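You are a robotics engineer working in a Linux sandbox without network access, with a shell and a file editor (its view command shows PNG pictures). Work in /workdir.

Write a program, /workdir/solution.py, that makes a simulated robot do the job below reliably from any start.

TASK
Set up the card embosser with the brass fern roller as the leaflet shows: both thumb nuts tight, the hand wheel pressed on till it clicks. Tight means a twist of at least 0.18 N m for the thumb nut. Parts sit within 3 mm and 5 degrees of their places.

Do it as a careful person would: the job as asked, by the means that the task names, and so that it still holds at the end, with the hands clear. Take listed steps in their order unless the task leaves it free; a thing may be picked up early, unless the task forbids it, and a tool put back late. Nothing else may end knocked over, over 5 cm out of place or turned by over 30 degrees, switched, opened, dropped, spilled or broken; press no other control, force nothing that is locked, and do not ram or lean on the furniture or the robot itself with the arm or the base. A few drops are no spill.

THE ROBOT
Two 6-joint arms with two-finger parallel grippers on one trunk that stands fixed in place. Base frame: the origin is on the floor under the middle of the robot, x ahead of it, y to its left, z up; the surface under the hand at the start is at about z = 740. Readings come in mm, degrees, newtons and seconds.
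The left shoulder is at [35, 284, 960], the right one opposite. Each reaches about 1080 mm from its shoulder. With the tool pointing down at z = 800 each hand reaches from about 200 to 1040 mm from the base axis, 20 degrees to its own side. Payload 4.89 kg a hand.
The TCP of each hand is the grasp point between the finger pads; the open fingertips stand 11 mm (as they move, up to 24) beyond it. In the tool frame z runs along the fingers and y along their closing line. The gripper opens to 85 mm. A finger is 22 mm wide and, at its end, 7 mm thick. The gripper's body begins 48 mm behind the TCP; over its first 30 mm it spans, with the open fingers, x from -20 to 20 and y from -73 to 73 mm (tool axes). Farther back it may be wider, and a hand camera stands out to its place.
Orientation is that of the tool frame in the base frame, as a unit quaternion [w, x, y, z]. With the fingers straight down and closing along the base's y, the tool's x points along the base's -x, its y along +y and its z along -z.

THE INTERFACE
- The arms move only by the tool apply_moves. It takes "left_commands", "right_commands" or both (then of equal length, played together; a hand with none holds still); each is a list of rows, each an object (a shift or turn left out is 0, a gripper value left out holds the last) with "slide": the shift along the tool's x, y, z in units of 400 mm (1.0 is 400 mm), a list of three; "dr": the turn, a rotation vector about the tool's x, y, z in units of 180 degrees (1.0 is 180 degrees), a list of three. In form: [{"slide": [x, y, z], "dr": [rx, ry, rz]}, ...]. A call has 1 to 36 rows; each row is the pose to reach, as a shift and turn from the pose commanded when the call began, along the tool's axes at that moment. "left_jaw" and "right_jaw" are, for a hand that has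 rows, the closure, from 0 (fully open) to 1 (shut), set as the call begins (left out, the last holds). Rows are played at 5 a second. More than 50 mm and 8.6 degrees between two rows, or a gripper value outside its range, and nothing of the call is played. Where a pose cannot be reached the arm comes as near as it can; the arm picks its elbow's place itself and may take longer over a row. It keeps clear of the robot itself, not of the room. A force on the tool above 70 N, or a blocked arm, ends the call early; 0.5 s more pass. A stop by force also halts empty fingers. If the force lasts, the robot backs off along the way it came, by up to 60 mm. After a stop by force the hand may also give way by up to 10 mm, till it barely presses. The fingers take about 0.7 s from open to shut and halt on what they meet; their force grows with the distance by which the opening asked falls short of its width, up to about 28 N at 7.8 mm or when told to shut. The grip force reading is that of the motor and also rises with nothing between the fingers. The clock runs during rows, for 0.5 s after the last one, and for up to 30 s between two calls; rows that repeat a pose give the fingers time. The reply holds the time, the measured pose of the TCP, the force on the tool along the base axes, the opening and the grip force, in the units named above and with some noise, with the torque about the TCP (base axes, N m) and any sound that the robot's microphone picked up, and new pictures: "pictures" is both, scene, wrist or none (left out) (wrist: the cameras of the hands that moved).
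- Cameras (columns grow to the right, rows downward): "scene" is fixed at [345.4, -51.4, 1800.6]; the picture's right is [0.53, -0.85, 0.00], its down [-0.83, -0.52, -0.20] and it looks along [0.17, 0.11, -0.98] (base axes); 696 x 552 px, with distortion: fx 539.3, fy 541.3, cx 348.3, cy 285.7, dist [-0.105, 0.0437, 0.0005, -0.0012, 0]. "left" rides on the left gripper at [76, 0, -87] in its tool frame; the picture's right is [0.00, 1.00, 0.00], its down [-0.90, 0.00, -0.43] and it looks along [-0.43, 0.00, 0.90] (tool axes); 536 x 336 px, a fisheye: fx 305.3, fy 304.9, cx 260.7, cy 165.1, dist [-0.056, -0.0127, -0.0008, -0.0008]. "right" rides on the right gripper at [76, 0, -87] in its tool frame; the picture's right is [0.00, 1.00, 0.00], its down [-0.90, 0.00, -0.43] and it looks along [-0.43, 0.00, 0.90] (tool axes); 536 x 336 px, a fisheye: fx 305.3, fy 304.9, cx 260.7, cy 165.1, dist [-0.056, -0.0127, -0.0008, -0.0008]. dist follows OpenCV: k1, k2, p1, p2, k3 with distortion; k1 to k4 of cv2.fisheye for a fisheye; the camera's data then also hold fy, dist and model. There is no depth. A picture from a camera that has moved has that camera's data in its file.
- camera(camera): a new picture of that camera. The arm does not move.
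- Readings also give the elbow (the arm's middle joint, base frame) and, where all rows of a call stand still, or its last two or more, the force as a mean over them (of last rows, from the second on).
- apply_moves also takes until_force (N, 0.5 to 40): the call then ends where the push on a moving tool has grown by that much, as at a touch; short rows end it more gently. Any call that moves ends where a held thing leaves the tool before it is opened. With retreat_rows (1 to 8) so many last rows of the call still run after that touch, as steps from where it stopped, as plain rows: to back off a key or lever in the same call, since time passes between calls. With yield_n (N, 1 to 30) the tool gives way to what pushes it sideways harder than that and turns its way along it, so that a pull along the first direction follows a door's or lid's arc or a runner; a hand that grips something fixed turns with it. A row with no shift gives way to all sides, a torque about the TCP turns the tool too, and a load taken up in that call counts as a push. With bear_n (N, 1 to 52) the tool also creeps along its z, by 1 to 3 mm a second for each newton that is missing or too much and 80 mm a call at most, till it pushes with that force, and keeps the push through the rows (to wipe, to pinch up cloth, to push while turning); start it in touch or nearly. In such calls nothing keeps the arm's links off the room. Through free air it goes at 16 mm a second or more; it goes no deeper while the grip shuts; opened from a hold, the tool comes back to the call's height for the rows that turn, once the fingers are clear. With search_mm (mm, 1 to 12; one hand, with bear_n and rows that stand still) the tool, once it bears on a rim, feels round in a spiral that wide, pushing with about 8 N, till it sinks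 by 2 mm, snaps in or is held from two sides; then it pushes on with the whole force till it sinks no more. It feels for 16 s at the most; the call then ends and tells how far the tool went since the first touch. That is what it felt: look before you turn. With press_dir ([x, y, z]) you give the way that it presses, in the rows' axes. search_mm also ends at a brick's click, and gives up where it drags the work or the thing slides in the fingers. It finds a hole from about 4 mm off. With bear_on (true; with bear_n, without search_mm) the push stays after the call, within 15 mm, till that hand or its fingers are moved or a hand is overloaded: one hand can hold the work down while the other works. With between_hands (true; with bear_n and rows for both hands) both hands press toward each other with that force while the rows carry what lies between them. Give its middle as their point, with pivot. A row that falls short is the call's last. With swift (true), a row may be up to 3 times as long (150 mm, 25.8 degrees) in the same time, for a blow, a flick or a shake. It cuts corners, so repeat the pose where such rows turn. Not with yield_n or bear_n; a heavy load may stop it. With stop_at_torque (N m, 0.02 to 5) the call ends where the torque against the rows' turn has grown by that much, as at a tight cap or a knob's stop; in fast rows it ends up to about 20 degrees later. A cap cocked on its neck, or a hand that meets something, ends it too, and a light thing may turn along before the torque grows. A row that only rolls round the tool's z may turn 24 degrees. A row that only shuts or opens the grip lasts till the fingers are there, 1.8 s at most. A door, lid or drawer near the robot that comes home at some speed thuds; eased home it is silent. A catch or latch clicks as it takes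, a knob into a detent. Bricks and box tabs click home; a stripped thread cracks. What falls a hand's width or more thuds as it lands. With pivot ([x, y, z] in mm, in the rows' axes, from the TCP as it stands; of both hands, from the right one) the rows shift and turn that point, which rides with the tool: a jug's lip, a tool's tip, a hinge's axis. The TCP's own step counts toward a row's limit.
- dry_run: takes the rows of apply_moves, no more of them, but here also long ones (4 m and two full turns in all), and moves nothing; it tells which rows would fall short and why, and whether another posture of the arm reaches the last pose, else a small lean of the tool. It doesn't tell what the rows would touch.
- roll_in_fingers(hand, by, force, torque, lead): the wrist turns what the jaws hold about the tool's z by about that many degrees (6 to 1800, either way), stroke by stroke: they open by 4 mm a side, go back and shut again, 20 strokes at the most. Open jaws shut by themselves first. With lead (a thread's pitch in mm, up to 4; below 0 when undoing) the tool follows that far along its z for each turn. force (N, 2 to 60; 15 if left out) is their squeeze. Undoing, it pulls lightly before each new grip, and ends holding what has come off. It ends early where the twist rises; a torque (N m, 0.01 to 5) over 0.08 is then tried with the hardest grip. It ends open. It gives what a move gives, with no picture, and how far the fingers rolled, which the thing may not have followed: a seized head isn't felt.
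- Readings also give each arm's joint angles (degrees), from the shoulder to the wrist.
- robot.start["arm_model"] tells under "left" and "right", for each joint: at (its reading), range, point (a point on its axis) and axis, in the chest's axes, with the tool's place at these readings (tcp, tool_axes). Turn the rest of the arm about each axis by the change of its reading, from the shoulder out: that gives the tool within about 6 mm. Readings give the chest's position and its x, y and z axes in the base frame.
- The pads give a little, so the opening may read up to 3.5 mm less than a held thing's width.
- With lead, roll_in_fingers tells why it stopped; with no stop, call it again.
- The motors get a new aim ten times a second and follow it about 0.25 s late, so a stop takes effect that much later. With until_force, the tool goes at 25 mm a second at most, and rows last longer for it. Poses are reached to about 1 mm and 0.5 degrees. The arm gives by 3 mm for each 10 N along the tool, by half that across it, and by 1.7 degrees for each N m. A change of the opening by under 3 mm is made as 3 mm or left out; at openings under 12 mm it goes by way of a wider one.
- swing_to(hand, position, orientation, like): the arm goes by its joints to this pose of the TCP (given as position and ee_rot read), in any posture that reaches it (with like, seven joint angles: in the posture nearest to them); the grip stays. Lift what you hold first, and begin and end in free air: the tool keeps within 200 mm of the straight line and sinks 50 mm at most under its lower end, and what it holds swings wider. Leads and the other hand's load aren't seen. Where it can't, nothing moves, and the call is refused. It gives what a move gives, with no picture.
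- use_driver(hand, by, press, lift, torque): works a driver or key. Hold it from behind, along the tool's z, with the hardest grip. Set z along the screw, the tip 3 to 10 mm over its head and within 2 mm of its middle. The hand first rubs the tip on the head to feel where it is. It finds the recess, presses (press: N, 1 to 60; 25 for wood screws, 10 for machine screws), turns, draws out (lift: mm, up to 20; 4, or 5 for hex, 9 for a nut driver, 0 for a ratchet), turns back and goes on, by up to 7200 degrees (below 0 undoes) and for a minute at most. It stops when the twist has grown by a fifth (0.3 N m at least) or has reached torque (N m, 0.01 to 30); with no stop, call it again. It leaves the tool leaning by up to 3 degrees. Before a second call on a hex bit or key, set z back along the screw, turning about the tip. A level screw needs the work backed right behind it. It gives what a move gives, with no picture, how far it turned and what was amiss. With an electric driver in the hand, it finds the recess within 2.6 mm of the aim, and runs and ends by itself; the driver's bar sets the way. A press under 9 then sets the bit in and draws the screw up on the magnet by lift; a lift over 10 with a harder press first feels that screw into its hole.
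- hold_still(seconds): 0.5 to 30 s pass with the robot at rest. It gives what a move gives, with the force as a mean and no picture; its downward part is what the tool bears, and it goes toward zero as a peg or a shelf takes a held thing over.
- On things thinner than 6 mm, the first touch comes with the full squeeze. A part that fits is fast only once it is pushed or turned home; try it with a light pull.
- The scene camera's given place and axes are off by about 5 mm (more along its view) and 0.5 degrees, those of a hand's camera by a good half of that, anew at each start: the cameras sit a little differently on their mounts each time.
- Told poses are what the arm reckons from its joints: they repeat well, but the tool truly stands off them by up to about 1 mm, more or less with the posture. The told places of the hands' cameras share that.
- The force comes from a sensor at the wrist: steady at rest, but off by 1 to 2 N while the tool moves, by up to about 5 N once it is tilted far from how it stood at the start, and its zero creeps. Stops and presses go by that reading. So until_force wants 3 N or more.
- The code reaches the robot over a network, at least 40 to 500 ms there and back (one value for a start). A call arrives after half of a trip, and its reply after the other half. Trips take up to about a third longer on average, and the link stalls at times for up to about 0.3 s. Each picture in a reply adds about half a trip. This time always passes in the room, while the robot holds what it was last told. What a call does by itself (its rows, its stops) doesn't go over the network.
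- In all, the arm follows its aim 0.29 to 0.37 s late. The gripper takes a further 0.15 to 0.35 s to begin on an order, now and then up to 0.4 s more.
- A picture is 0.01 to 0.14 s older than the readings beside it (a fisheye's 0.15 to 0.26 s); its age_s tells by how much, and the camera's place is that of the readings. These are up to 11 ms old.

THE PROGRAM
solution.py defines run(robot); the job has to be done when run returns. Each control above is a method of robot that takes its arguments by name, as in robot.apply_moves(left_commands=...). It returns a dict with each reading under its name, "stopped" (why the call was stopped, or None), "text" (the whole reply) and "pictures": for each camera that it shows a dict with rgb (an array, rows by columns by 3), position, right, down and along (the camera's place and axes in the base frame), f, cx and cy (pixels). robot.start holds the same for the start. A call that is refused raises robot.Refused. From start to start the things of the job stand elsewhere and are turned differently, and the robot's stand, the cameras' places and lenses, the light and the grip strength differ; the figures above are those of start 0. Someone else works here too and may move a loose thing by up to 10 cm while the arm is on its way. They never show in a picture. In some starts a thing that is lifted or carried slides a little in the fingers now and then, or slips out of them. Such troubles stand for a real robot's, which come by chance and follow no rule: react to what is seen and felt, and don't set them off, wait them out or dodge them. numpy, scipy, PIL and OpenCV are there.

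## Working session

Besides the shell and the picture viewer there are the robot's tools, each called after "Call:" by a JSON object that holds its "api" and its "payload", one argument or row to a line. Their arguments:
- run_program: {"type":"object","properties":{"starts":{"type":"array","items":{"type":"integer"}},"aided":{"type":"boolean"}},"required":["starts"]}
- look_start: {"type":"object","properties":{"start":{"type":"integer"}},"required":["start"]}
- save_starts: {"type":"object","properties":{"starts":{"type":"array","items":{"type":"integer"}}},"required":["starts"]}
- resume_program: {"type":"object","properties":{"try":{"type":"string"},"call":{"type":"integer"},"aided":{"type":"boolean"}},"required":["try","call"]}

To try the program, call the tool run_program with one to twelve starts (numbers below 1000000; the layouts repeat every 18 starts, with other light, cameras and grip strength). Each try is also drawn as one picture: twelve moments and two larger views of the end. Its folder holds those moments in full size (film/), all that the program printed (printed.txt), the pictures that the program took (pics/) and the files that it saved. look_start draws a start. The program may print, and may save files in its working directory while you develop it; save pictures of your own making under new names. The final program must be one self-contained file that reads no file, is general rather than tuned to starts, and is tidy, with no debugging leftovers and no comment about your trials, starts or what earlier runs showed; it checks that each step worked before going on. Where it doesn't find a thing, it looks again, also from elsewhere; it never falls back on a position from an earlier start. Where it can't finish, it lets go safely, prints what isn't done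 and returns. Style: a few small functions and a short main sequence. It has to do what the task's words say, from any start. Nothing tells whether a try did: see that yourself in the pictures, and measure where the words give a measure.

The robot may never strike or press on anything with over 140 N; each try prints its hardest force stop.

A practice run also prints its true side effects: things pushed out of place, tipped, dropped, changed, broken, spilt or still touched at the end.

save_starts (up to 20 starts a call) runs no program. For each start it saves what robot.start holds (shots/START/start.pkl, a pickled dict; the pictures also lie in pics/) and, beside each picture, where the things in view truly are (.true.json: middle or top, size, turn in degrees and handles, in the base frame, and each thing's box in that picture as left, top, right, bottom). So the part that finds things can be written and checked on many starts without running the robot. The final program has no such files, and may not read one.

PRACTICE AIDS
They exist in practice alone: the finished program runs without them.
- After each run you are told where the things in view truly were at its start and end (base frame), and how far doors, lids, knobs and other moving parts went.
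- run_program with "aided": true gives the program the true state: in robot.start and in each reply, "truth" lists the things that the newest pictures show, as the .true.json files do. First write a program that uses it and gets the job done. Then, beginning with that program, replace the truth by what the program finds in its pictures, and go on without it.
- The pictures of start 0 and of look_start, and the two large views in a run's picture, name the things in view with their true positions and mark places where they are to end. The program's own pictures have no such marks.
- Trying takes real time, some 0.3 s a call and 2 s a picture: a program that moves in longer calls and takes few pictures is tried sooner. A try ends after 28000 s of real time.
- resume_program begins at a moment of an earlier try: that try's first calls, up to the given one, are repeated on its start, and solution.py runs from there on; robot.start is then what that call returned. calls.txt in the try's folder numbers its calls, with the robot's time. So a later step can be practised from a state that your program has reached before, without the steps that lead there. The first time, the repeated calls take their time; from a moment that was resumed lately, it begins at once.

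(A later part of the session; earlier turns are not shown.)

Call:
{"api": "run_program", "payload": {
  "starts": [81,82,83,84,85,86,89,79,87]
}}

```text
start 81: the program ran to its end; ended at 738 s after 299 calls; force stops 0; side effects: none; picture: runs/023_start81/film.png
truly, at the start (base frame, mm): rubber roller middle [546.0, 207.0, 772.0], turned -14.0 degrees; fern roller middle [618.0, 198.0, 772.0], turned -14.0 degrees; pressure block middle [642.0, -442.0, 752.0], turned -116.0 degrees; pressure block middle [581.0, -18.0, 752.0], turned 178.0 degrees; bridge plate middle [665.0, -346.0, 755.0], turned -153.0 degrees; thumb nut middle [836.0, -331.0, 747.0], turned -29.0 degrees; thumb nut middle [557.0, -91.0, 747.0], turned 104.0 degrees; hand wheel middle [913.0, -370.0, 772.0], turned -156.0 degrees; ribbed roller middle [687.0, 180.0, 772.0], turned -14.0 degrees; roller cradle middle [618.0, 197.0, 757.0], turned -104.0 degrees; embosser leaflet middle [852.0, 9.0, 873.0], turned -92.0 degrees
truly, at the end (base frame, mm): rubber roller middle [685.0, -83.0, 784.0], turned 0.0 degrees; fern roller middle [685.0, -74.0, 820.0], turned 0.0 degrees; pressure block middle [685.0, -130.0, 842.0], turned -90.0 degrees; pressure block middle [685.0, -20.0, 842.0], turned 90.0 degrees; bridge plate middle [685.0, -76.0, 870.0], turned -90.0 degrees; thumb nut middle [665.0, -130.0, 870.0], turned 67.0 degrees; thumb nut middle [705.0, -20.0, 870.0], turned -114.0 degrees; hand wheel middle [685.0, -152.0, 784.0], turned -180.0 degrees; gift tray middle [555.0, 520.0, 760.0], turned -90.0 degrees; orange sock middle [544.0, 729.0, 746.0], its own corners (two of the hem, then the upper outer ends) [[442.0, 833.0, 747.0], [504.0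, 676.0, 747.0], [678.0, 656.0, 748.0], [681.0, 713.0, 749.0]], the middle of its top edge [522.0, 747.0, 743.0], 100% lying open
732 The embosser is set up.

start 82: the program ran to its end; ended at 761 s after 298 calls; force stops 0; side effects: none; picture: runs/023_start82/film.png
truly, at the start (base frame, mm): rubber roller middle [704.0, 424.0, 772.0], turned -1.0 degrees; fern roller middle [776.0, 432.0, 772.0], turned -1.0 degrees; pressure block middle [572.0, 323.0, 752.0], turned 75.0 degrees; pressure block middle [535.0, -280.0, 752.0], turned 120.0 degrees; bridge plate middle [678.0, -150.0, 755.0], turned -128.0 degrees; thumb nut middle [834.0, -227.0, 747.0], turned 59.0 degrees; thumb nut middle [584.0, 136.0, 747.0], turned -106.0 degrees; hand wheel middle [844.0, -131.0, 772.0], turned -176.0 degrees; gift tray middle [555.0, 720.0, 760.0], turned -90.0 degrees; roller cradle middle [777.0, 432.0, 757.0], turned -91.0 degrees
truly, at the end (base frame, mm): rubber roller middle [685.0, 117.0, 784.0], turned 0.0 degrees; fern roller middle [685.0, 126.0, 820.0], turned 0.0 degrees; pressure block middle [685.0, 180.0, 842.0], turned 90.0 degrees; pressure block middle [685.0, 70.0, 842.0], turned 90.0 degrees; bridge plate middle [685.0, 125.0, 870.0], turned -90.0 degrees; thumb nut middle [665.0, 70.0, 870.0], turned -147.0 degrees; thumb nut middle [705.0, 180.0, 870.0], turned 17.0 degrees; hand wheel middle [685.0, 48.0, 784.0], turned -180.0 degrees; yellow t-shirt middle [583.0, -596.0, 762.0], its own corners (two of the hem, then the upper outer ends) [[564.0, -648.0, 743.0], [582.0, -589.0, 742.0], [650.0, -617.0, 741.0], [471.0, -546.0, 741.0]], the middle of its top edge [591.0, -539.0, 742.0], 22% lying open; gift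 tray middle [555.0, 720.0, 760.0], turned -90.0 degrees
756 The embosser is set up.

start 83: the program ran to its end; ended at 893 s after 366 calls; force stops 0; side effects: none; picture: runs/023_start83/film.png
truly, at the start (base frame, mm): rubber roller middle [706.0, 290.0, 772.0], turned 4.0 degrees; fern roller middle [777.0, 303.0, 772.0], turned 4.0 degrees; pressure block middle [796.0, 120.0, 752.0], turned 165.0 degrees; pressure block middle [854.0, -399.0, 752.0], turned 78.0 degrees; bridge plate middle [691.0, -299.0, 755.0], turned 70.0 degrees; thumb nut middle [797.0, -172.0, 747.0], turned 2.0 degrees; thumb nut middle [806.0, -330.0, 747.0], turned -115.0 degrees; hand wheel middle [917.0, -294.0, 772.0], turned -151.0 degrees; chock block middle [915.0, -295.0, 746.0], turned -61.0 degrees
truly, at the end (base frame, mm): rubber roller middle [835.0, -33.0, 784.0], turned 0.0 degrees; fern roller middle [835.0, -24.0, 820.0], turned 0.0 degrees; pressure block middle [835.0, 30.0, 842.0], turned 90.0 degrees; bridge plate middle [835.0, -26.0, 870.0], turned 90.0 degrees; thumb nut middle [855.0, 30.0, 870.0], turned 155.0 degrees; thumb nut middle [815.0, -80.0, 870.0], turned -23.0 degrees; hand wheel middle [835.0, -102.0, 784.0], turned 0.0 degrees; gift tray middle [705.0, 570.0, 760.0], turned -90.0 degrees
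258 Trying again: the pressure block is no longer where it was.
333 Trying again: the bridge plate slipped out of the fingers.
887 The embosser is set up.

start 84: the program ran to its end; ended at 764 s after 307 calls; force stops 0; side effects: none; picture: runs/023_start84/film.png
truly, at the start (base frame, mm): rubber roller middle [701.0, 349.0, 772.0], turned 8.0 degrees; fern roller middle [771.0, 367.0, 772.0], turned 8.0 degrees; pressure block middle [578.0, -48.0, 752.0], turned 129.0 degrees; pressure block middle [728.0, -197.0, 752.0], turned -151.0 degrees; bridge plate middle [690.0, -338.0, 755.0], turned 93.0 degrees; thumb nut middle [558.0, 60.0, 747.0], turned 134.0 degrees; thumb nut middle [653.0, -211.0, 747.0], turned 137.0 degrees; hand wheel middle [860.0, -238.0, 772.0], turned 170.0 degrees; chock block middle [858.0, -238.0, 746.0], turned -100.0 degrees; roller cradle middle [772.0, 367.0, 757.0], turned -82.0 degrees; embosser leaflet middle [864.0, 26.0, 873.0], turned -88.0 degrees
truly, at the end (base frame, mm): rubber roller middle [685.0, 17.0, 784.0], turned 0.0 degrees; fern roller middle [685.0, 25.0, 820.0], turned 0.0 degrees; pressure block middle [685.0, 80.0, 842.0], turned 90.0 degrees; pressure block middle [685.0, -30.0, 842.0], turned -90.0 degrees; bridge plate middle [685.0, 24.0, 870.0], turned -89.0 degrees; thumb nut middle [705.0, 80.0, 870.0], turned -115.0 degrees; thumb nut middle [665.0, -30.0, 870.0], turned -115.0 degrees; hand wheel middle [685.0, -52.0, 784.0], turned 0.0 degrees; gift tray middle [555.0, 620.0, 760.0], turned -90.0 degrees; yellow t-shirt middle [583.0, -696.0, 762.0], its own corners (two of the hem, then the upper outer ends) [[564.0, -748.0, 743.0], [582.0, -689.0, 742.0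], [650.0, -717.0, 741.0], [471.0, -646.0, 741.0]], the middle of its top edge [591.0, -639.0, 742.0], 22% lying open
518 Trying again: the thumb nut slipped out of the fingers.
757 The embosser is set up.

start 85: the program ran to its end; ended at 814 s after 320 calls; force stops 0; side effects: none; picture: runs/023_start85/film.png
truly, at the start (base frame, mm): rubber roller middle [625.0, 225.0, 772.0], turned 27.0 degrees; fern roller middle [685.0, 266.0, 772.0], turned 27.0 degrees; pressure block middle [828.0, -195.0, 752.0], turned -158.0 degrees; pressure block middle [731.0, -312.0, 752.0], turned 11.0 degrees; bridge plate middle [680.0, -206.0, 755.0], turned -107.0 degrees; thumb nut middle [978.0, -260.0, 747.0], turned -16.0 degrees; thumb nut middle [640.0, -58.0, 747.0], turned -131.0 degrees; hand wheel middle [906.0, -215.0, 772.0], turned 152.0 degrees; roller cradle middle [686.0, 266.0, 757.0], turned -63.0 degrees; ribbed roller middle [749.0, 299.0, 772.0], turned 27.0 degrees; chock block middle [904.0, -214.0, 746.0], turned -118.0 degrees
truly, at the end (base frame, mm): rubber roller middle [735.0, 17.0, 784.0], turned 0.0 degrees; fern roller middle [735.0, 26.0, 820.0], turned 0.0 degrees; pressure block middle [735.0, 80.0, 842.0], turned 90.0 degrees; pressure block middle [735.0, -30.0, 842.0], turned 90.0 degrees; bridge plate middle [736.0, 25.0, 870.0], turned -90.0 degrees; thumb nut middle [715.0, -30.0, 870.0], turned 112.0 degrees; thumb nut middle [755.0, 80.0, 870.0], turned 14.0 degrees; hand wheel middle [735.0, -52.0, 784.0], turned 0.0 degrees; gift tray middle [605.0, 620.0, 760.0], turned -90.0 degrees; yellow t-shirt middle [633.0, -696.0, 762.0], its own corners (two of the hem, then the upper outer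 ends) [[614.0, -748.0, 743.0], [632.0, -689.0, 742.0], [700.0, -717.0, 741.0], [521.0, -646.0, 741.0]], the middle of its top edge [641.0, -639.0, 742.0], 22% lying open; roller cradle middle [686.0, 266.0, 757.0], turned -63.0 degrees
807 The embosser is set up.

start 86: the program ran to its end; ended at 723 s after 306 calls; force stops 0; side effects: none; picture: runs/023_start86/film.png
truly, at the start (base frame, mm): rubber roller middle [682.0, 323.0, 772.0], turned 2.0 degrees; fern roller middle [754.0, 335.0, 772.0], turned 2.0 degrees; pressure block middle [889.0, -417.0, 752.0], turned -40.0 degrees; pressure block middle [641.0, 86.0, 752.0], turned 53.0 degrees; bridge plate middle [710.0, -368.0, 755.0], turned -11.0 degrees; thumb nut middle [750.0, -157.0, 747.0], turned 27.0 degrees; thumb nut middle [612.0, -5.0, 747.0], turned 157.0 degrees; hand wheel middle [871.0, -303.0, 772.0], turned 176.0 degrees; roller cradle middle [755.0, 335.0, 757.0], turned -88.0 degrees
truly, at the end (base frame, mm): rubber roller middle [735.0, -33.0, 784.0], turned 0.0 degrees; fern roller middle [735.0, -24.0, 820.0], turned 0.0 degrees; pressure block middle [735.0, -80.0, 842.0], turned -90.0 degrees; pressure block middle [735.0, 30.0, 842.0], turned 90.0 degrees; bridge plate middle [735.0, -26.0, 870.0], turned 90.0 degrees; thumb nut middle [715.0, -80.0, 870.0], turned -26.0 degrees; thumb nut middle [755.0, 30.0, 870.0], turned -72.0 degrees; hand wheel middle [735.0, -102.0, 784.0], turned 0.0 degrees; gift tray middle [605.0, 570.0, 760.0], turned -90.0 degrees
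195 Trying again: the pressure block is no longer where it was.
718 The embosser is set up.

start 89: the program ran to its end; ended at 796 s after 298 calls; force stops 0; side effects: none; picture: runs/023_start89/film.png
truly, at the start (base frame, mm): rubber roller middle [694.0, 435.0, 772.0], turned -1.0 degrees; fern roller middle [766.0, 443.0, 772.0], turned -1.0 degrees; pressure block middle [530.0, 89.0, 752.0], turned -39.0 degrees; pressure block middle [659.0, 193.0, 752.0], turned -148.0 degrees; bridge plate middle [593.0, -179.0, 755.0], turned 75.0 degrees; thumb nut middle [714.0, -279.0, 747.0], turned -111.0 degrees; thumb nut middle [776.0, -264.0, 747.0], turned 80.0 degrees; hand wheel middle [771.0, -209.0, 772.0], turned -180.0 degrees; embosser leaflet middle [856.0, 54.0, 873.0], turned -87.0 degrees; roller cradle middle [767.0, 443.0, 757.0], turned -91.0 degrees; ribbed roller middle [838.0, 442.0, 772.0], turned -1.0 degrees; chock block middle [769.0, -209.0, 746.0], turned -90.0 degrees
truly, at the end (base frame, mm): rubber roller middle [685.0, 67.0, 784.0], turned 0.0 degrees; fern roller middle [685.0, 76.0, 820.0], turned 0.0 degrees; pressure block middle [685.0, 20.0, 842.0], turned -90.0 degrees; bridge plate middle [685.0, 75.0, 870.0], turned 90.0 degrees; thumb nut middle [665.0, 20.0, 870.0], turned 35.0 degrees; thumb nut middle [705.0, 130.0, 870.0], turned 172.0 degrees; hand wheel middle [685.0, -2.0, 784.0], turned -180.0 degrees; yellow t-shirt middle [583.0, -646.0, 762.0], its own corners (two of the hem, then the upper outer ends) [[564.0, -698.0, 743.0], [582.0, -639.0, 742.0], [650.0, -667.0, 741.0], [471.0, -596.0, 741.0]], the middle of its top edge [591.0, -589.0, 742.0], 22% lying open; gift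 tray middle [555.0, 670.0, 760.0], turned -90.0 degrees
789 The embosser is set up.

start 79: the program ran to its end; ended at 804 s after 311 calls; force stops 0; side effects: none; picture: runs/023_start79/film.png
truly, at the start (base frame, mm): rubber roller middle [546.0, 323.0, 772.0], turned -7.0 degrees; fern roller middle [619.0, 322.0, 772.0], turned -7.0 degrees; pressure block middle [617.0, -410.0, 752.0], turned -92.0 degrees; pressure block middle [709.0, -179.0, 752.0], turned 44.0 degrees; bridge plate middle [893.0, -405.0, 755.0], turned -174.0 degrees; thumb nut middle [781.0, -370.0, 747.0], turned -39.0 degrees; thumb nut middle [661.0, -277.0, 747.0], turned -147.0 degrees; hand wheel middle [939.0, -231.0, 772.0], turned 178.0 degrees; ribbed roller middle [690.0, 314.0, 772.0], turned -7.0 degrees; roller cradle middle [620.0, 322.0, 757.0], turned -97.0 degrees; embosser leaflet middle [867.0, 28.0, 873.0], turned -92.0 degrees
truly, at the end (base frame, mm): rubber roller middle [685.0, -33.0, 784.0], turned 0.0 degrees; fern roller middle [685.0, -25.0, 820.0], turned 0.0 degrees; pressure block middle [685.0, -80.0, 842.0], turned -90.0 degrees; bridge plate middle [685.0, -25.0, 870.0], turned -90.0 degrees; thumb nut middle [665.0, -80.0, 870.0], turned 65.0 degrees; thumb nut middle [705.0, 30.0, 870.0], turned -9.0 degrees; hand wheel middle [685.0, -102.0, 784.0], turned 180.0 degrees; gift tray middle [555.0, 570.0, 760.0], turned -90.0 degrees; roller cradle middle [619.0, 322.0, 757.0], turned -97.0 degrees; ribbed roller middle [690.0, 314.0, 772.0], turned -7.0 degrees; yellow t-shirt middle [583.0, -746.0, 762.0], its own corners (two of the hem, then the upper outer ends) [[564.0, -798.0, 743.0], [582.0, -739.0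, 742.0], [650.0, -767.0, 741.0], [471.0, -696.0, 741.0]], the middle of its top edge [591.0, -689.0, 742.0], 22% lying open
283 Trying again: the pressure block slipped out of the fingers.
797 The embosser is set up.

start 87: the program ran to its end; ended at 865 s after 346 calls; force stops 0; side effects: none; picture: runs/023_start87/film.png
truly, at the start (base frame, mm): rubber roller middle [695.0, 338.0, 772.0], turned 10.0 degrees; fern roller middle [765.0, 359.0, 772.0], turned 10.0 degrees; pressure block middle [759.0, 192.0, 752.0], turned -84.0 degrees; pressure block middle [1008.0, -287.0, 752.0], turned -30.0 degrees; bridge plate middle [785.0, -80.0, 755.0], turned -58.0 degrees; thumb nut middle [735.0, -251.0, 747.0], turned 29.0 degrees; thumb nut middle [891.0, -208.0, 747.0], turned -23.0 degrees; hand wheel middle [1027.0, -221.0, 772.0], turned 164.0 degrees; roller cradle middle [765.0, 360.0, 757.0], turned -80.0 degrees; ribbed roller middle [835.0, 372.0, 772.0], turned 10.0 degrees; gift tray middle [705.0, 670.0, 760.0], turned -90.0 degrees; yellow t-shirt middle [733.0, -646.0, 762.0], its own corners (two of the hem, then the upper outer ends) [[714.0, -698.0, 743.0], [732.0, -639.0, 742.0], [800.0, -667.0, 741.0], [621.0, -596.0, 741.0]], the middle of its top edge [741.0, -589.0, 742.0], 22% lying open
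truly, at the end (base frame, mm): rubber roller middle [835.0, 67.0, 784.0], turned 0.0 degrees; fern roller middle [835.0, 75.0, 820.0], turned 0.0 degrees; pressure block middle [835.0, 130.0, 842.0], turned -90.0 degrees; bridge plate middle [835.0, 75.0, 870.0], turned -90.0 degrees; thumb nut middle [815.0, 20.0, 870.0], turned 112.0 degrees; thumb nut middle [855.0, 130.0, 870.0], turned 112.0 degrees; hand wheel middle [835.0, -2.0, 784.0], turned -180.0 degrees
246 Trying again: the pressure block slipped out of the fingers.
859 The embosser is set up.
```

```bash
cd /workdir && cp -r src src_023 && ls && wc -l src/*.py && ls runs | tail -20
```

```text
__pycache__
build.sh
dev
exp.sh
pics
runs
shots
show_truth.py
solution.py
src
src_016
src_020
src_023
src_old
start0
  127 src/a_geom.py
  177 src/b_parts.py
  253 src/c_vision.py
  162 src/d_arm.py
  206 src/e_bench.py
  141 src/f_plan.py
  303 src/g_job.py
  101 src/z_dev.py
 1470 total
020_start76
021_start75
021_start77
021_start78
021_start79
021_start80
021_start87
021_start88
021_start92
022_start77
022_start80
023_start79
023_start81
023_start82
023_start83
023_start84
023_start85
023_start86
023_start87
023_start89
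```

```bash
cd /workdir && cat src/a_geom.py src/b_parts.py src/c_vision.py
```

```text
"""Sets up the card embosser as its leaflet shows.

Parts are found by fitting their outlines in the hand cameras' pictures. Lengths are in mm, angles in
degrees, and a pose is a 4 x 4 matrix. Each part's axes are those it has in the finished embosser:
x away from the robot, y to the left along the rollers, z up.
"""
import copy
from contextlib import suppress
from dataclasses import dataclass
from functools import cached_property, lru_cache
from itertools import chain, islice, product

import cv2
import numpy as np
from numpy.linalg import inv, norm
from scipy.spatial import ConvexHull
from scipy.spatial.transform import Rotation


class Trouble(Exception):
    """A step did not work."""


# ---------------------------------------------------------------- geometry

def pose(shift=(0, 0, 0), turn=(0, 0, 0)):
    T = np.eye(4)
    T[:3, :3] = cv2.Rodrigues(np.radians(turn, dtype=float))[0]
    T[:3, 3] = shift
    return T


def about(axis, angle):
    return pose(turn=angle * np.eye(3)['xyz'.index(axis)])


def carry(T, points):
    return np.asarray(points, float) @ T[:3, :3].T + T[:3, 3]


def turn_of(T):
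    return np.degrees(cv2.Rodrigues(T[:3, :3].copy())[0].ravel())


def angle_between(a, b):
    return np.degrees(np.arccos(np.clip(np.dot(a, b) / norm(a) / norm(b), -1, 1)))


def apart(A, B):
    return norm(A[:3, 3] - B[:3, 3])


def raised(T, height):
    return pose((0, 0, height)) @ T


def backed(T, distance):
    return T @ pose((0, 0, -distance))


def box(x, y, z):
    return np.array(list(product(x, y, z)), float)


def drum(axis, radii, levels, middle=(0, 0), sides=32):
    a = np.arange(sides) * 2 * np.pi / sides
    rings = [np.insert(middle + r * np.c_[np.cos(a), np.sin(a)], 'xyz'.index(axis), h, axis=1)
             for r, h in zip(np.broadcast_to(radii, len(levels)), levels)]
    return np.vstack(rings)


def skin(x, y, z, step=8):
    """Points all over a box."""
    grid = box(*[np.linspace(a, b, int(abs(b - a) / step) + 2) for a, b in (x, y, z)])
    return grid[((grid == grid.min(0)) | (grid == grid.max(0))).any(1)]


class Solid:
    """A convex body. Its paint names the colour by which its outline is found; faces across the bare
    axis don't have that colour."""

    def __init__(self, points, paint=None, bare=None):
        self.points, self.paint = np.array(points, float), paint
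        self.low, self.high = self.points.min(0), self.points.max(0)
        hull = ConvexHull(self.points)
        faces = hull.equations
        self.planes = np.unique(faces.round(6), axis=0)
        edges = np.array([(*np.delete(hull.simplices[i], k), i, j)
                          for i, others in enumerate(hull.neighbors) for k, j in enumerate(others)
                          if j > i and faces[i, :3] @ faces[j, :3] < 0.9999])
        if bare:
            faces[abs(faces[:, 'xyz'.index(bare)]) > 0.99] = (0, 0, 0, -1)
        self.edges, self.edge_faces = edges[:, :2], faces[edges[:, 2:]]

    def at(self, T):
        moved, back = copy.copy(self), inv(T)
        moved.points = carry(T, self.points)
        moved.low, moved.high = moved.points.min(0), moved.points.max(0)
        moved.planes, moved.edge_faces = self.planes @ back, self.edge_faces @ back
        return moved

    def gap(self, points, most):
        """How far the nearest point is outside the body, counted up to the given most."""
        near = points[((points > self.low - most) & (points < self.high + most)).all(1)]
        return (near @ self.planes[:, :3].T + self.planes[:, 3]).max(1).min(initial=most)

    def crossing(self, eye, points, grow=0.0):
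        """Where the sight lines enter the body (1 is at the point), or infinity where they miss it."""
        start = self.planes[:, :3] @ eye + self.planes[:, 3] - grow
        slope = (points - eye) @ self.planes[:, :3].T
        t = -start / np.where(abs(slope) < 1e-9, 1e-9, slope)
        enter, leave = np.where(slope < 0, t, -np.inf).max(1), np.where(slope >= 0, t, np.inf).min(1)
        return np.where((enter < leave) & (leave > 0), enter, np.inf)


def placed(solids, T):
    return [solid.at(T) for solid in solids]


def clearance(points, solids, most=20.0):
    low, high = points.min(0) - most, points.max(0) + most
    return min((s.gap(points, most) for s in solids if (s.low < high).all() and (s.high > low).all()), default=most)


def first_crossing(solids, eye, points, grow=0.0):
    points = np.atleast_2d(points)
    return np.min([np.full(len(points), np.inf)] + [s.crossing(eye, points, grow) for s in solids], axis=0)


# ---------------------------------------------------------------- the embosser and its parts

TABLE = 740
UP = np.array([0, 0, 1])
DOWN = about('y', 180)
SIDES = (1, -1)
POST = ((10.75, 11), (10.75, 111.7), (13.2, 114.1), (28.7, 114.1), (28.7, 11))
FOOT = ((28.7, 11), (28.7, 49.5), (37.8, 11))
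FRAME = ([Solid(box((-49.6, 49.6), (-74.6, 74.6), (0, 11)), 'green')]
         + [Solid(box((-10.75, 10.75), (v * 48.3, v * 61.8), (11, 34)), 'green') for v in SIDES]
         + [Solid([(u * x, v * y, z) for x, z in shape for y in (48.3, 61.8)], 'green')
            for shape, u, v in product((POST, FOOT), SIDES, SIDES)]
         + [Solid(drum('z', 4.3, (11, 13.8), (u * 40.1, v * 30.2), 12), 'steel') for u, v in product(SIDES, SIDES)]
         + [Solid(drum('z', 3, (114, 127.3), (v * 20, v * 55), 12), 'steel') for v in SIDES])
LEAFLET = [Solid([(x, y, z) for x, z in ((0, 4), (149, 266), (153, 264), (4, 2)) for y in (-210, 210)], 'steel')]
LEAFLET_BULK = [Solid([(x, y, z) for x, z in ((-2, 0), (149, 268), (175, 255), (28, 0)) for y in (-210, 210)]),
                Solid(box((0, 193), (-210, 210), (0, 4))), Solid(box((60, 193), (-150, 150), (0, 105)))]
TABLE_TOP = Solid(box((0, 1500), (-1500, 1500), (0, TABLE)))
# In the frame's axes: the corners of the bench it is bolted to, with a margin, the wall, and the room it takes when finished.
BENCH = np.array([(-200, -510), (300, 510)])
WALL = Solid(box((311, 700), (-900, 900), (-100, 900)))
ASSEMBLED = Solid(box((-33, 33), (-68, 68), (0, 144)))
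# Round the fern roller: its cradle with the spare roller. Round the wheel: its chock.
CRADLE = [Solid(box((-102, 102), (v * 49, v * 64), (-32, 3))) for v in SIDES] + [
    Solid(drum('y', 18, (-63, 63), (72, 0), 12))]
CHOCK = [Solid(box((u * 21, u * 33), (-23, 23), (-32, -20))) for u in SIDES]


def fingertip(width):
    """How far the fingertips stand beyond the TCP at this opening."""
    return np.sqrt(57.15 ** 2 - (width / 2 - 5.3) ** 2) - 32.4


@dataclass(eq=False)
class Grip:
    tool: np.ndarray    # the TCP in the part's axes
    width: float
    cost: float

    @property
    def opening(self):
        return self.width + 12

    @cached_property
    def tips(self):
        outer = self.opening / 2 + 7.5
        return carry(self.tool, box((-11, 11), (-outer, outer), [fingertip(self.width)]))


def grips(middle, width, yaws, leans, depths, shifts=(0,), cost=0):
    """Grips across a point of a part. The fingers close along the part's y turned by yaw and lean about that
    line; their tips reach beyond the point by depth, and stand beside it by shift."""
    return [Grip(pose(middle) @ about('z', yaw) @ about('y', -lean) @ DOWN @ pose((shift, 0, depth - fingertip(width))),
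                 width, cost + abs(shift) + 3 * max(8 - depth, 0))
            for yaw, lean, depth, shift in product(yaws, leans, depths, shifts)]


@dataclass(eq=False)
class Kind:
    name: str
    solids: list        # it is found by the paint of the first, or else by a black one
    axis: str           # a turn about this axis by a multiple of the step leaves it the same
    step: int
    rests: list         # ways to lie on the table, handiest first: (tilt, spin, span of distinct headings)
    fitting: list       # grips with which it can be fitted
    moving: list        # grips with which it can be moved or turned over
    entry: float        # this far short of its seat it is clear of the embosser
    slack: float = 0    # this far short of its seat it may sit before it is fastened
    stand: float = 0    # its height in its cradle or chock

    @cached_property
    def marks(self):
        paints = [solid.paint for solid in self.solids if solid is self.solids[0] or solid.paint == 'black']
        return {paint: np.vstack([solid.points for solid in self.solids if solid.paint == paint]) for paint in paints}

    @property
    def paint(self):
        return self.solids[0].paint

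    @property
    def body(self):
        return self.marks[self.paint]

    @cached_property
    def turns(self):
        return [about(self.axis, angle) for angle in range(0, 360, self.step)]

    @cached_property
    def corners(self):
        return np.vstack([solid.points for solid in self.solids])

    @cached_property
    def skin(self):
        return np.vstack([skin(*zip(solid.low, solid.high)) for solid in self.solids])

    def askance(self, A, B):
        """The angle between its axis in one pose and in another."""
        return angle_between(*(T[:3, 'xyz'.index(self.axis)] for T in (A, B)))

    def lying(self, tilt, spin):
        """Its pose at rest on a table at height 0."""
        T = about('x', tilt) @ about('z', spin)
        return raised(T, -carry(T, self.corners)[:, 2].min())


def roller(name, paint, stub, span, entry):
    solids = [Solid(drum('y', (17, 17.9, 17.9, 17), (-42.1, -41.2, 41.2, 42.1)), paint)] + [
        Solid(drum('y', radius, ends), 'steel', 'y') for radius, ends in [(12, (-47, 47)), (9.8, (-63, 63))] + stub]
    across = [(0, 0, 0), 36, (90, -90)]
    return Kind(name, solids, 'y', 10, [(0, 0, span)], grips(*across, (0, 15, -15), [9]),
                grips(*across, range(-45, 46, 15), [9]), entry, stand=32)


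ALL_ROUND = range(0, 360, 15)
RUBBER = roller('rubber roller', 'black', [(4.5, (-79.5, 0))], 360, 82)
FERN = roller('fern roller', 'brass', [], 180, 46)
BLOCK = Kind('pressure block',
             [Solid(box((-9.8, 9.8), (-7.6, 7.6), (0.2, 23.7)), 'red')]
             + [Solid(box((-14.8, 14.8), (v * 7.6, v * 10.6), (4.1, 23.7)), 'red') for v in SIDES],
             'z', 180, [(0, 0, 180), (90, 90, 360), (90, 0, 360), (180, 0, 180)],
             grips((0, 0, 19), 21, [0], range(-20, 21, 10), (8, 6)),
             grips((0, 0, 14), 21, [0], ALL_ROUND, (8, 5, 2), (0, 3, -3))
             + grips((0, 0, 14), 30, [90], ALL_ROUND, (8, 5, 2), (0, 3, -3), cost=5), 25)
BRIDGE = Kind('bridge plate',
              [Solid(box((-29.1, 29.1), (-66, 66), (7.9, 8)), 'steel'), Solid(box((-28, 28), (-65, 65), (0, 1))),
               Solid(box((-6.7, 6.7), (-27.4, 27.4), (8, 29)), 'black')]
              + [Solid(drum('z', 3.75, (8.5, 8.51), (v * 20, v * 55), 12), 'dark') for v in SIDES],
              'z', 180, [(0, 0, 180)],
              grips((0, 0, 20), 14, [90], range(-20, 21, 10), (9, 6)),
              grips((0, 0, 20), 14, [90], ALL_ROUND, (9, 6, 3, 0))
              + grips((0, 0, 20), 56, [0], ALL_ROUND, (9, 6, 3, 0), cost=10), 14)
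NUT = Kind('thumb nut',
           [Solid(drum('z', 12.9, (4.9, 15)), 'yellow'), Solid(drum('z', 7, (0, 4.9), sides=16), 'yellow')]
           + [Solid(drum('z', 3.1, (z, z + 0.01), sides=16), 'dark') for z in (15.5, -0.5)],
           'z', 15, [(0, 0, 10), (90, 0, 360), (180, 0, 10)],
           grips((0, 0, 10), 25, [0], [0], [7]),
           grips((0, 0, 10), 25, [0], ALL_ROUND, (6, 3, 0), (0, 3, -3, 6, -6)), 6, slack=6)
WHEEL = Kind('hand wheel',
             [Solid(drum('y', (22.8, 25.7, 25.7), (-11, -8.1, 11)), 'red'),
              Solid(drum('y', 9.5, (-11.6, -11.5), sides=16), 'yellow'),
              Solid(drum('y', 5, (11.5, 11.6), sides=16), 'dark')],
             'y', 10, [(0, 0, 360), (-90, 0, 10), (90, 0, 10)],
             grips((0, -3, 0), 52, [90], (20, 30, 45), (9, 5, 2)) + grips((0, -3, 0), 52, [90], [15], (5, 2), cost=10)
             + grips((0, -3, 0), 52, [-90], (-20, -30, -45), (9, 5, 2), cost=20),
             grips((0, 0, 0), 52, [90], ALL_ROUND, (9, 5, 1)) + grips((0, 0, 14), 22, (0, 180), [0], [10]),
             18, slack=8, stand=32)
# Shut fingers with the edge of their tips on the middle of the wheel's cap.
PRESSING = grips((0, -11.6, 0), 0, [90], (35, 45), [0], [11])
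STANDS = {FERN: CRADLE, WHEEL: CHOCK}

# The leaflet's steps: each part and its seat in the frame's axes.
STEPS = ([(RUBBER, pose((0, 0, 44))), (FERN, pose((0, 0, 80)))]
         + [(BLOCK, pose((0, v * 55, 90))) for v in SIDES] + [(BRIDGE, pose((0, 0, 114.5)))]
         + [(NUT, pose((v * 20, v * 55, 122.5))) for v in SIDES] + [(WHEEL, pose((0, -77, 44)))])


def way_in(kind, seat, distance):
    """Where a part is this far short of its seat: the wheel comes from the side, the others from above."""
    return seat @ pose((0, -distance, 0)) if kind is WHEEL else raised(seat, distance)


@dataclass(eq=False)
class Part:
    kind: Kind
    at: np.ndarray
    score: float = 0.0      # how well it matched the pictures
    fast: bool = False      # tightened or clicked home

    @property
    def solids(self):
        return placed(self.kind.solids, self.at)

    @property
    def middle(self):
        return carry(self.at, self.kind.body).mean(0)


# ---------------------------------------------------------------- seeing

WOOD = np.float32([182, 145, 96])


def tints(rgb):
    """How red, how blue and how light the colours are."""
    log = np.log(rgb + 6)
    return log[..., 0] - log[..., 1], log[..., 2] - log[..., 1], log.mean(-1)


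def balanced(rgb):
    """The picture, made good where its red is burnt out, and with the bench's wood in its usual colour."""
    rgb = rgb.astype(np.float32)
    burnt = (rgb[..., 0] > 248) & (rgb[..., 2] < 200)
    rgb[burnt, 0] = np.maximum(rgb[burnt, 0], 1.25 * rgb[burnt, 1])
    red, blue, _ = tints(rgb)
    wood = rgb[(abs(red - 0.25) < 0.2) & (abs(blue + 0.45) < 0.25)]
    return rgb * WOOD / np.float32(np.percentile(wood, 80, axis=0)) if len(wood) > 3000 else rgb


def camera_axes(picture, origin):
    axes = Rotation.from_matrix(np.array([picture[k] for k in ('right', 'down', 'along')]).T)
    return pose(origin, axes.as_rotvec(degrees=True))


class View:
    """A hand camera's picture. The mount leads from the TCP to the camera; the fingers hide some of it."""

    def __init__(self, picture, tcp, mount, fingers):
        self.lens, self.mount, self.fingers = picture, mount, fingers
        self.image = cv2.GaussianBlur(balanced(picture['rgb']), (0, 0), 0.6)
        self.told = camera_axes(picture, tcp)

    @property
    def at(self):
        return self.told @ self.mount

    @property
    def eye(self):
        return self.at[:3, 3]

    def pixels(self, points):
        """Where points, given in the camera's axes, show in the picture."""
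        lens, r = self.lens, np.hypot(points[:, 0], points[:, 1]) + 1e-9
        angle = np.minimum(np.arctan2(r, points[:, 2]), 1.4)
        scale = angle * np.polyval([*lens['dist'][::-1], 1], angle ** 2) / r
        return (lens['cx'], lens['cy']) + points[:, :2] * scale[:, None] * (lens['f'], lens['fy'])

    def ray(self, pixel):
        lens = self.lens
        K = np.array([[lens['f'], 0, lens['cx']], [0, lens['fy'], lens['cy']], [0, 0, 1]])
        flat = cv2.fisheye.undistortPoints(np.array([[pixel]], float), K, np.array(lens['dist'], float))[0, 0]
        return self.at[:3, :3] @ (*flat, 1)

    def on_level(self, pixel, height):
        """The point at this height that a pixel shows."""
        ray = self.ray(pixel)
        return self.eye + ray * (height - self.eye[2]) / min(ray[2], -1e-3)

    def shape(self, points):
        """The convex outline that points make in the picture."""
        return cv2.convexHull(self.pixels(carry(inv(self.at), points)).astype(np.float32))

    def inside(self, pixels):
        return ((pixels > 3) & (pixels < np.array(self.image.shape[1::-1]) - 4)).all(1)


def likeness(rgb, paint):
    """From 0 to 1: how much the colours look like this paint rather than like the bench's wood."""
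    red, blue, light = tints(rgb)
    grey = np.minimum((blue - red + 0.45) / 0.25, (red + 0.3) / 0.15)
    green = np.minimum((-red - 0.1) / 0.25, (0.15 - blue) / 0.1)
    return np.clip({
        'red': (red - 0.5) / 0.35,
        'yellow': (-blue - red - 0.3) / 0.5,
        'brass': (-blue - red - 0.26) / 0.2,
        'steel': grey,
        'black': np.minimum(grey, (4.75 - light) / 0.4),
        'pure green': green,
        'green': np.maximum(green, np.minimum((0.2 - red) / 0.12, (4.7 - light) / 0.4)),
    }[paint], 0, 1)


def outline(solids, eye, blockers):
    """Points on the visible outline of each painted solid, with the way along it and the way inward."""
    for solid in solids:
        facing = solid.edge_faces[..., :3] @ eye + solid.edge_faces[..., 3] > 0
        ends = solid.points[solid.edges[facing[:, 0] != facing[:, 1]]]
        if solid.paint is None or not len(ends):
            continue
        counts = np.maximum(1, (norm(ends[:, 1] - ends[:, 0], axis=1) / 2).astype(int))
        share = np.concatenate([(np.arange(n) + 0.5) / n for n in counts])[:, None]
        first, last = np.repeat(ends, counts, axis=0).transpose(1, 0, 2)
        points = first + share * (last - first)
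        shows = first_crossing(blockers, eye, points, 1.0) > 1
        for other in solids:
            if other is not solid:
                shows &= other.crossing(eye, points, 0.4) > (1e9 if other.paint == solid.paint else 1)
        if shows.any():
            yield solid.paint, points[shows], (last - first)[shows], (solid.points.mean(0) - points)[shows]


def edges_near(view, solids, T, reach, blockers):
    """For the model at T in the camera's axes: its outline's points in the picture, their paints, the
    picture's edge near each and that edge's normal, which is zero where there is none."""
    steps = np.arange(-reach - 2, reach + 2.1, 0.5)
    found = [(np.zeros((0, 3)), np.zeros(0, str), np.zeros((0, 2)), np.zeros((0, 2)))]
    for paint, points, along, inward in outline(solids, inv(T)[:3, 3], blockers):
        here, ahead, within = (view.pixels(carry(T, points + 0.01 * way)) for way in (0, along, inward))
        normal = (ahead - here)[:, ::-1] * (1, -1)
        normal *= (np.sign(((here - within) * normal).sum(1)) / (norm(normal, axis=1) + 1e-12))[:, None]
        line = (here[:, None] + steps[:, None] * normal[:, None]).astype(np.float32)
        colours = cv2.remap(view.image, line, None, cv2.INTER_LINEAR, borderMode=cv2.BORDER_REPLICATE)
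        like = -tints(colours)[2] if paint == 'dark' else likeness(colours, paint)
        if paint == 'brass':    # the etched fern has other colours, but none of them is green
            green = likeness(colours, 'pure green')
            like = np.where(green[:, -1:] > 0.5, 1 - green, like)
        leaves = np.clip(like[:, 1:-9] - like[:, 9:-1], 0, 1)
        slope = norm(colours[:, 5:-3] - colours[:, 3:-5], axis=2)
        before, peak, after = slope[:, :-2], slope[:, 1:-1], slope[:, 2:]
        merit = peak * leaves * ((peak >= before) & (peak >= after) & (peak > 5) & (leaves > 0.25))
        best = np.arange(len(points)), merit.argmax(1)
        bend = np.minimum(before[best] - 2 * peak[best] + after[best], -1e-6)
        offset = steps[best[1] + 5] + 0.25 * np.clip((before[best] - after[best]) / bend, -1, 1)
        columns = points, np.full(len(points), paint), here + offset[:, None] * normal, normal * (merit[best] > 0)[:, None]
        found.append([column[view.inside(here)] for column in columns])
    return [np.concatenate(column) for column in zip(*found)]


def fit(views, solids, T, spread, reaches, blockers=(), axes=None, mount_spread=(0,) * 6):
    """Moves the model from T till its outline lies on the pictures' edges. The spreads say how far each
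    shift and turn is expected to be off: of the model, in the given axes or else in the base's, and of the
    camera's mount. Gives the pose and the share of the outline that was matched."""
    scale = np.array([*spread, *mount_spread], float)
    free = np.flatnonzero(scale)
    axes = pose(T[:3, 3]) if axes is None else axes
    hiding = [placed([*blockers, *view.fingers], inv(T)) for view in views]

    def unpack(x):
        change = np.zeros(12)
        change[free] = x * scale[free]
        return axes @ pose(change[:3], change[3:6]) @ inv(axes) @ T, pose(change[6:9], change[9:])

    def misses(x):
        model, mount = unpack(x)
        return np.concatenate([((view.pixels(carry(inv(view.at @ mount) @ model, points)) - edge) * normal).sum(1)
                               for view, (points, _, edge, normal) in zip(views, matches)])

    x = np.zeros(len(free))
    for reach in reaches:
        model, mount = unpack(x)
        matches = [edges_near(view, solids, inv(view.at @ mount) @ model, reach, hides) for view, hides in zip(views, hiding)]
        for tolerance in reach * np.array([1, 0.5, 0.3, 0.2]):
            miss = misses(x)
            slopes = np.array([(misses(x + 1e-3 * unit) - miss) / 1e-3 for unit in np.eye(len(x))])
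            weight = 200 * len(views) / max(len(miss), 40) / (1 + (miss / tolerance) ** 2)
            x -= np.linalg.solve(slopes * weight @ slopes.T + np.eye(len(x)), slopes * weight @ miss + x)
    _, paints, _, normals = (np.concatenate(column) for column in zip(*matches))
    hits = [((abs(misses(x)) < 1) & normals.any(1))[paints == paint] for paint in set(paints)]
    score = sum(hit.mean() * min(len(hit), 30) for hit in hits) / max(sum(min(len(hit), 30) for hit in hits), 20)
    model, mount = unpack(x)
    if any(mount_spread):
        views[0].mount[:] = views[0].mount @ mount
    return model, score


def blobs(view, paint):
    """The convex outlines of the picture's patches of this paint."""
    mask = (likeness(view.image, paint) > 0.5).astype(np.uint8)
    if paint == 'brass':
        mask = cv2.morphologyEx(mask, cv2.MORPH_CLOSE, np.ones((7, 7), np.uint8))
    mask = cv2.morphologyEx(mask, cv2.MORPH_OPEN, np.ones((3, 3), np.uint8))
    contours = cv2.findContours(mask, cv2.RETR_EXTERNAL, cv2.CHAIN_APPROX_NONE)[0]
    return [cv2.convexHull(c).astype(np.float32) for c in contours if cv2.contourArea(c) > 30]


def middle(polygon):
    m = cv2.moments(polygon)
    return np.array([m['m10'], m['m01']]) / max(m['m00'], 1e-9)


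def overlap(a, b):
    both = cv2.intersectConvexConvex(a, b)[0]
    return both / max(cv2.contourArea(a) + cv2.contourArea(b) - both, 1)


def lay_on(view, blob, corners, T):
    """Shifts a body level from T so that it shows over the blob. Gives its pose and the overlap."""
    centre = carry(T, corners).mean(0)
    goal = view.on_level(middle(blob), centre[2])
    T = pose(goal - centre) @ T
    T = pose(goal - view.on_level(middle(view.shape(carry(T, corners))), centre[2])) @ T
    return T, overlap(view.shape(carry(T, corners)), blob)


def headings(view, blob, corners, rest, span):
    """The poses, turned from this rest on the table, that cover a blob better than their neighbours."""
    if lay_on(view, blob, corners, raised(rest, TABLE))[1] < 0.2:
        return []
    laid = [lay_on(view, blob, corners, pose((0, 0, TABLE), (0, 0, yaw)) @ rest) for yaw in range(-span // 2, span // 2, 10)]
    cover = np.array([share for _, share in laid])
    peaks = (cover >= np.roll(cover, 1)) & (cover >= np.roll(cover, -1)) & (cover > max(cover.max() - 0.1, 0.45))
    return [laid[i] for i in np.flatnonzero(peaks)]


def resting(views, kind, shows, blockers):
    """The parts of this kind that the pictures show at rest on the table or in their stands."""
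    rests = [(pose(kind.stand * UP), kind.rests[0][2])] * bool(kind.stand)
    rests += [(kind.lying(tilt, spin), span) for tilt, spin, span in kind.rests]
    rests = [(rest, span, 0.9 if rank else 1) for rank, (rest, span) in enumerate(rests)]
    parts = []
    for view, (paint, corners) in product(views, kind.marks.items()):
        for blob in blobs(view, paint):
            point = view.on_level(middle(blob), TABLE + 15)
            if shows(view, point) and not any(p.score > 0.7 and norm(p.at[:2, 3] - point[:2]) < 20 for p in parts):
                for rest, span, likely in rests:
                    for T, cover in headings(view, blob, corners, rest, span):
                        T, score = fit(views, kind.solids, T, (8, 8, 0.6, 0, 0, 8), (6, 3, 2), blockers)
                        T[2, 3] = TABLE + rest[2, 3]
                        parts.append(Part(kind, T, likely * score * min(cover / 0.75, 1)))
    return parts


def askew(views, kind, shows, blockers):
    """The parts of this kind that two pictures show lying anyhow."""
    parts, centre = [], (kind.body.min(0) + kind.body.max(0)) / 2
    attitudes = [pose(turn=turn) @ pose(-centre) for turn in Rotation.random(1200).as_rotvec(degrees=True)]
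    for pair in product(*(blobs(view, kind.paint) for view in views)):
        rays = np.array([view.ray(middle(blob)) for view, blob in zip(views, pair)])
        lengths = np.linalg.lstsq(rays.T * SIDES, views[1].eye - views[0].eye, rcond=None)[0]
        ends = [view.eye + length * ray for view, length, ray in zip(views, lengths, rays)]
        point = np.mean(ends, axis=0)

        def cover(T):
            return np.mean([overlap(view.shape(carry(T, kind.body) + point), blob) for view, blob in zip(views, pair)])

        if (norm(ends[0] - ends[1]) < np.ptp(kind.body, axis=0).max() / 3 and all(shows(view, point) for view in views)
                and max(map(cover, attitudes[:30])) > 0.25):
            for T in sorted(attitudes, key=cover)[-20:]:
                parts.append(Part(kind, *fit(views, kind.solids, pose(point) @ T, (6, 6, 6, 12, 12, 12), (10, 6, 3, 2), blockers)))
    return parts


def distinct(parts):
    """Of parts that are said to lie in one place, the best seen one."""
    kept = []
    for part in sorted(parts, key=lambda part: -part.score):
        if part.score > 0.3 and all(norm(part.middle[:2] - other.middle[:2]) > 22 for other in kept):
            kept.append(part)
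    return kept
```

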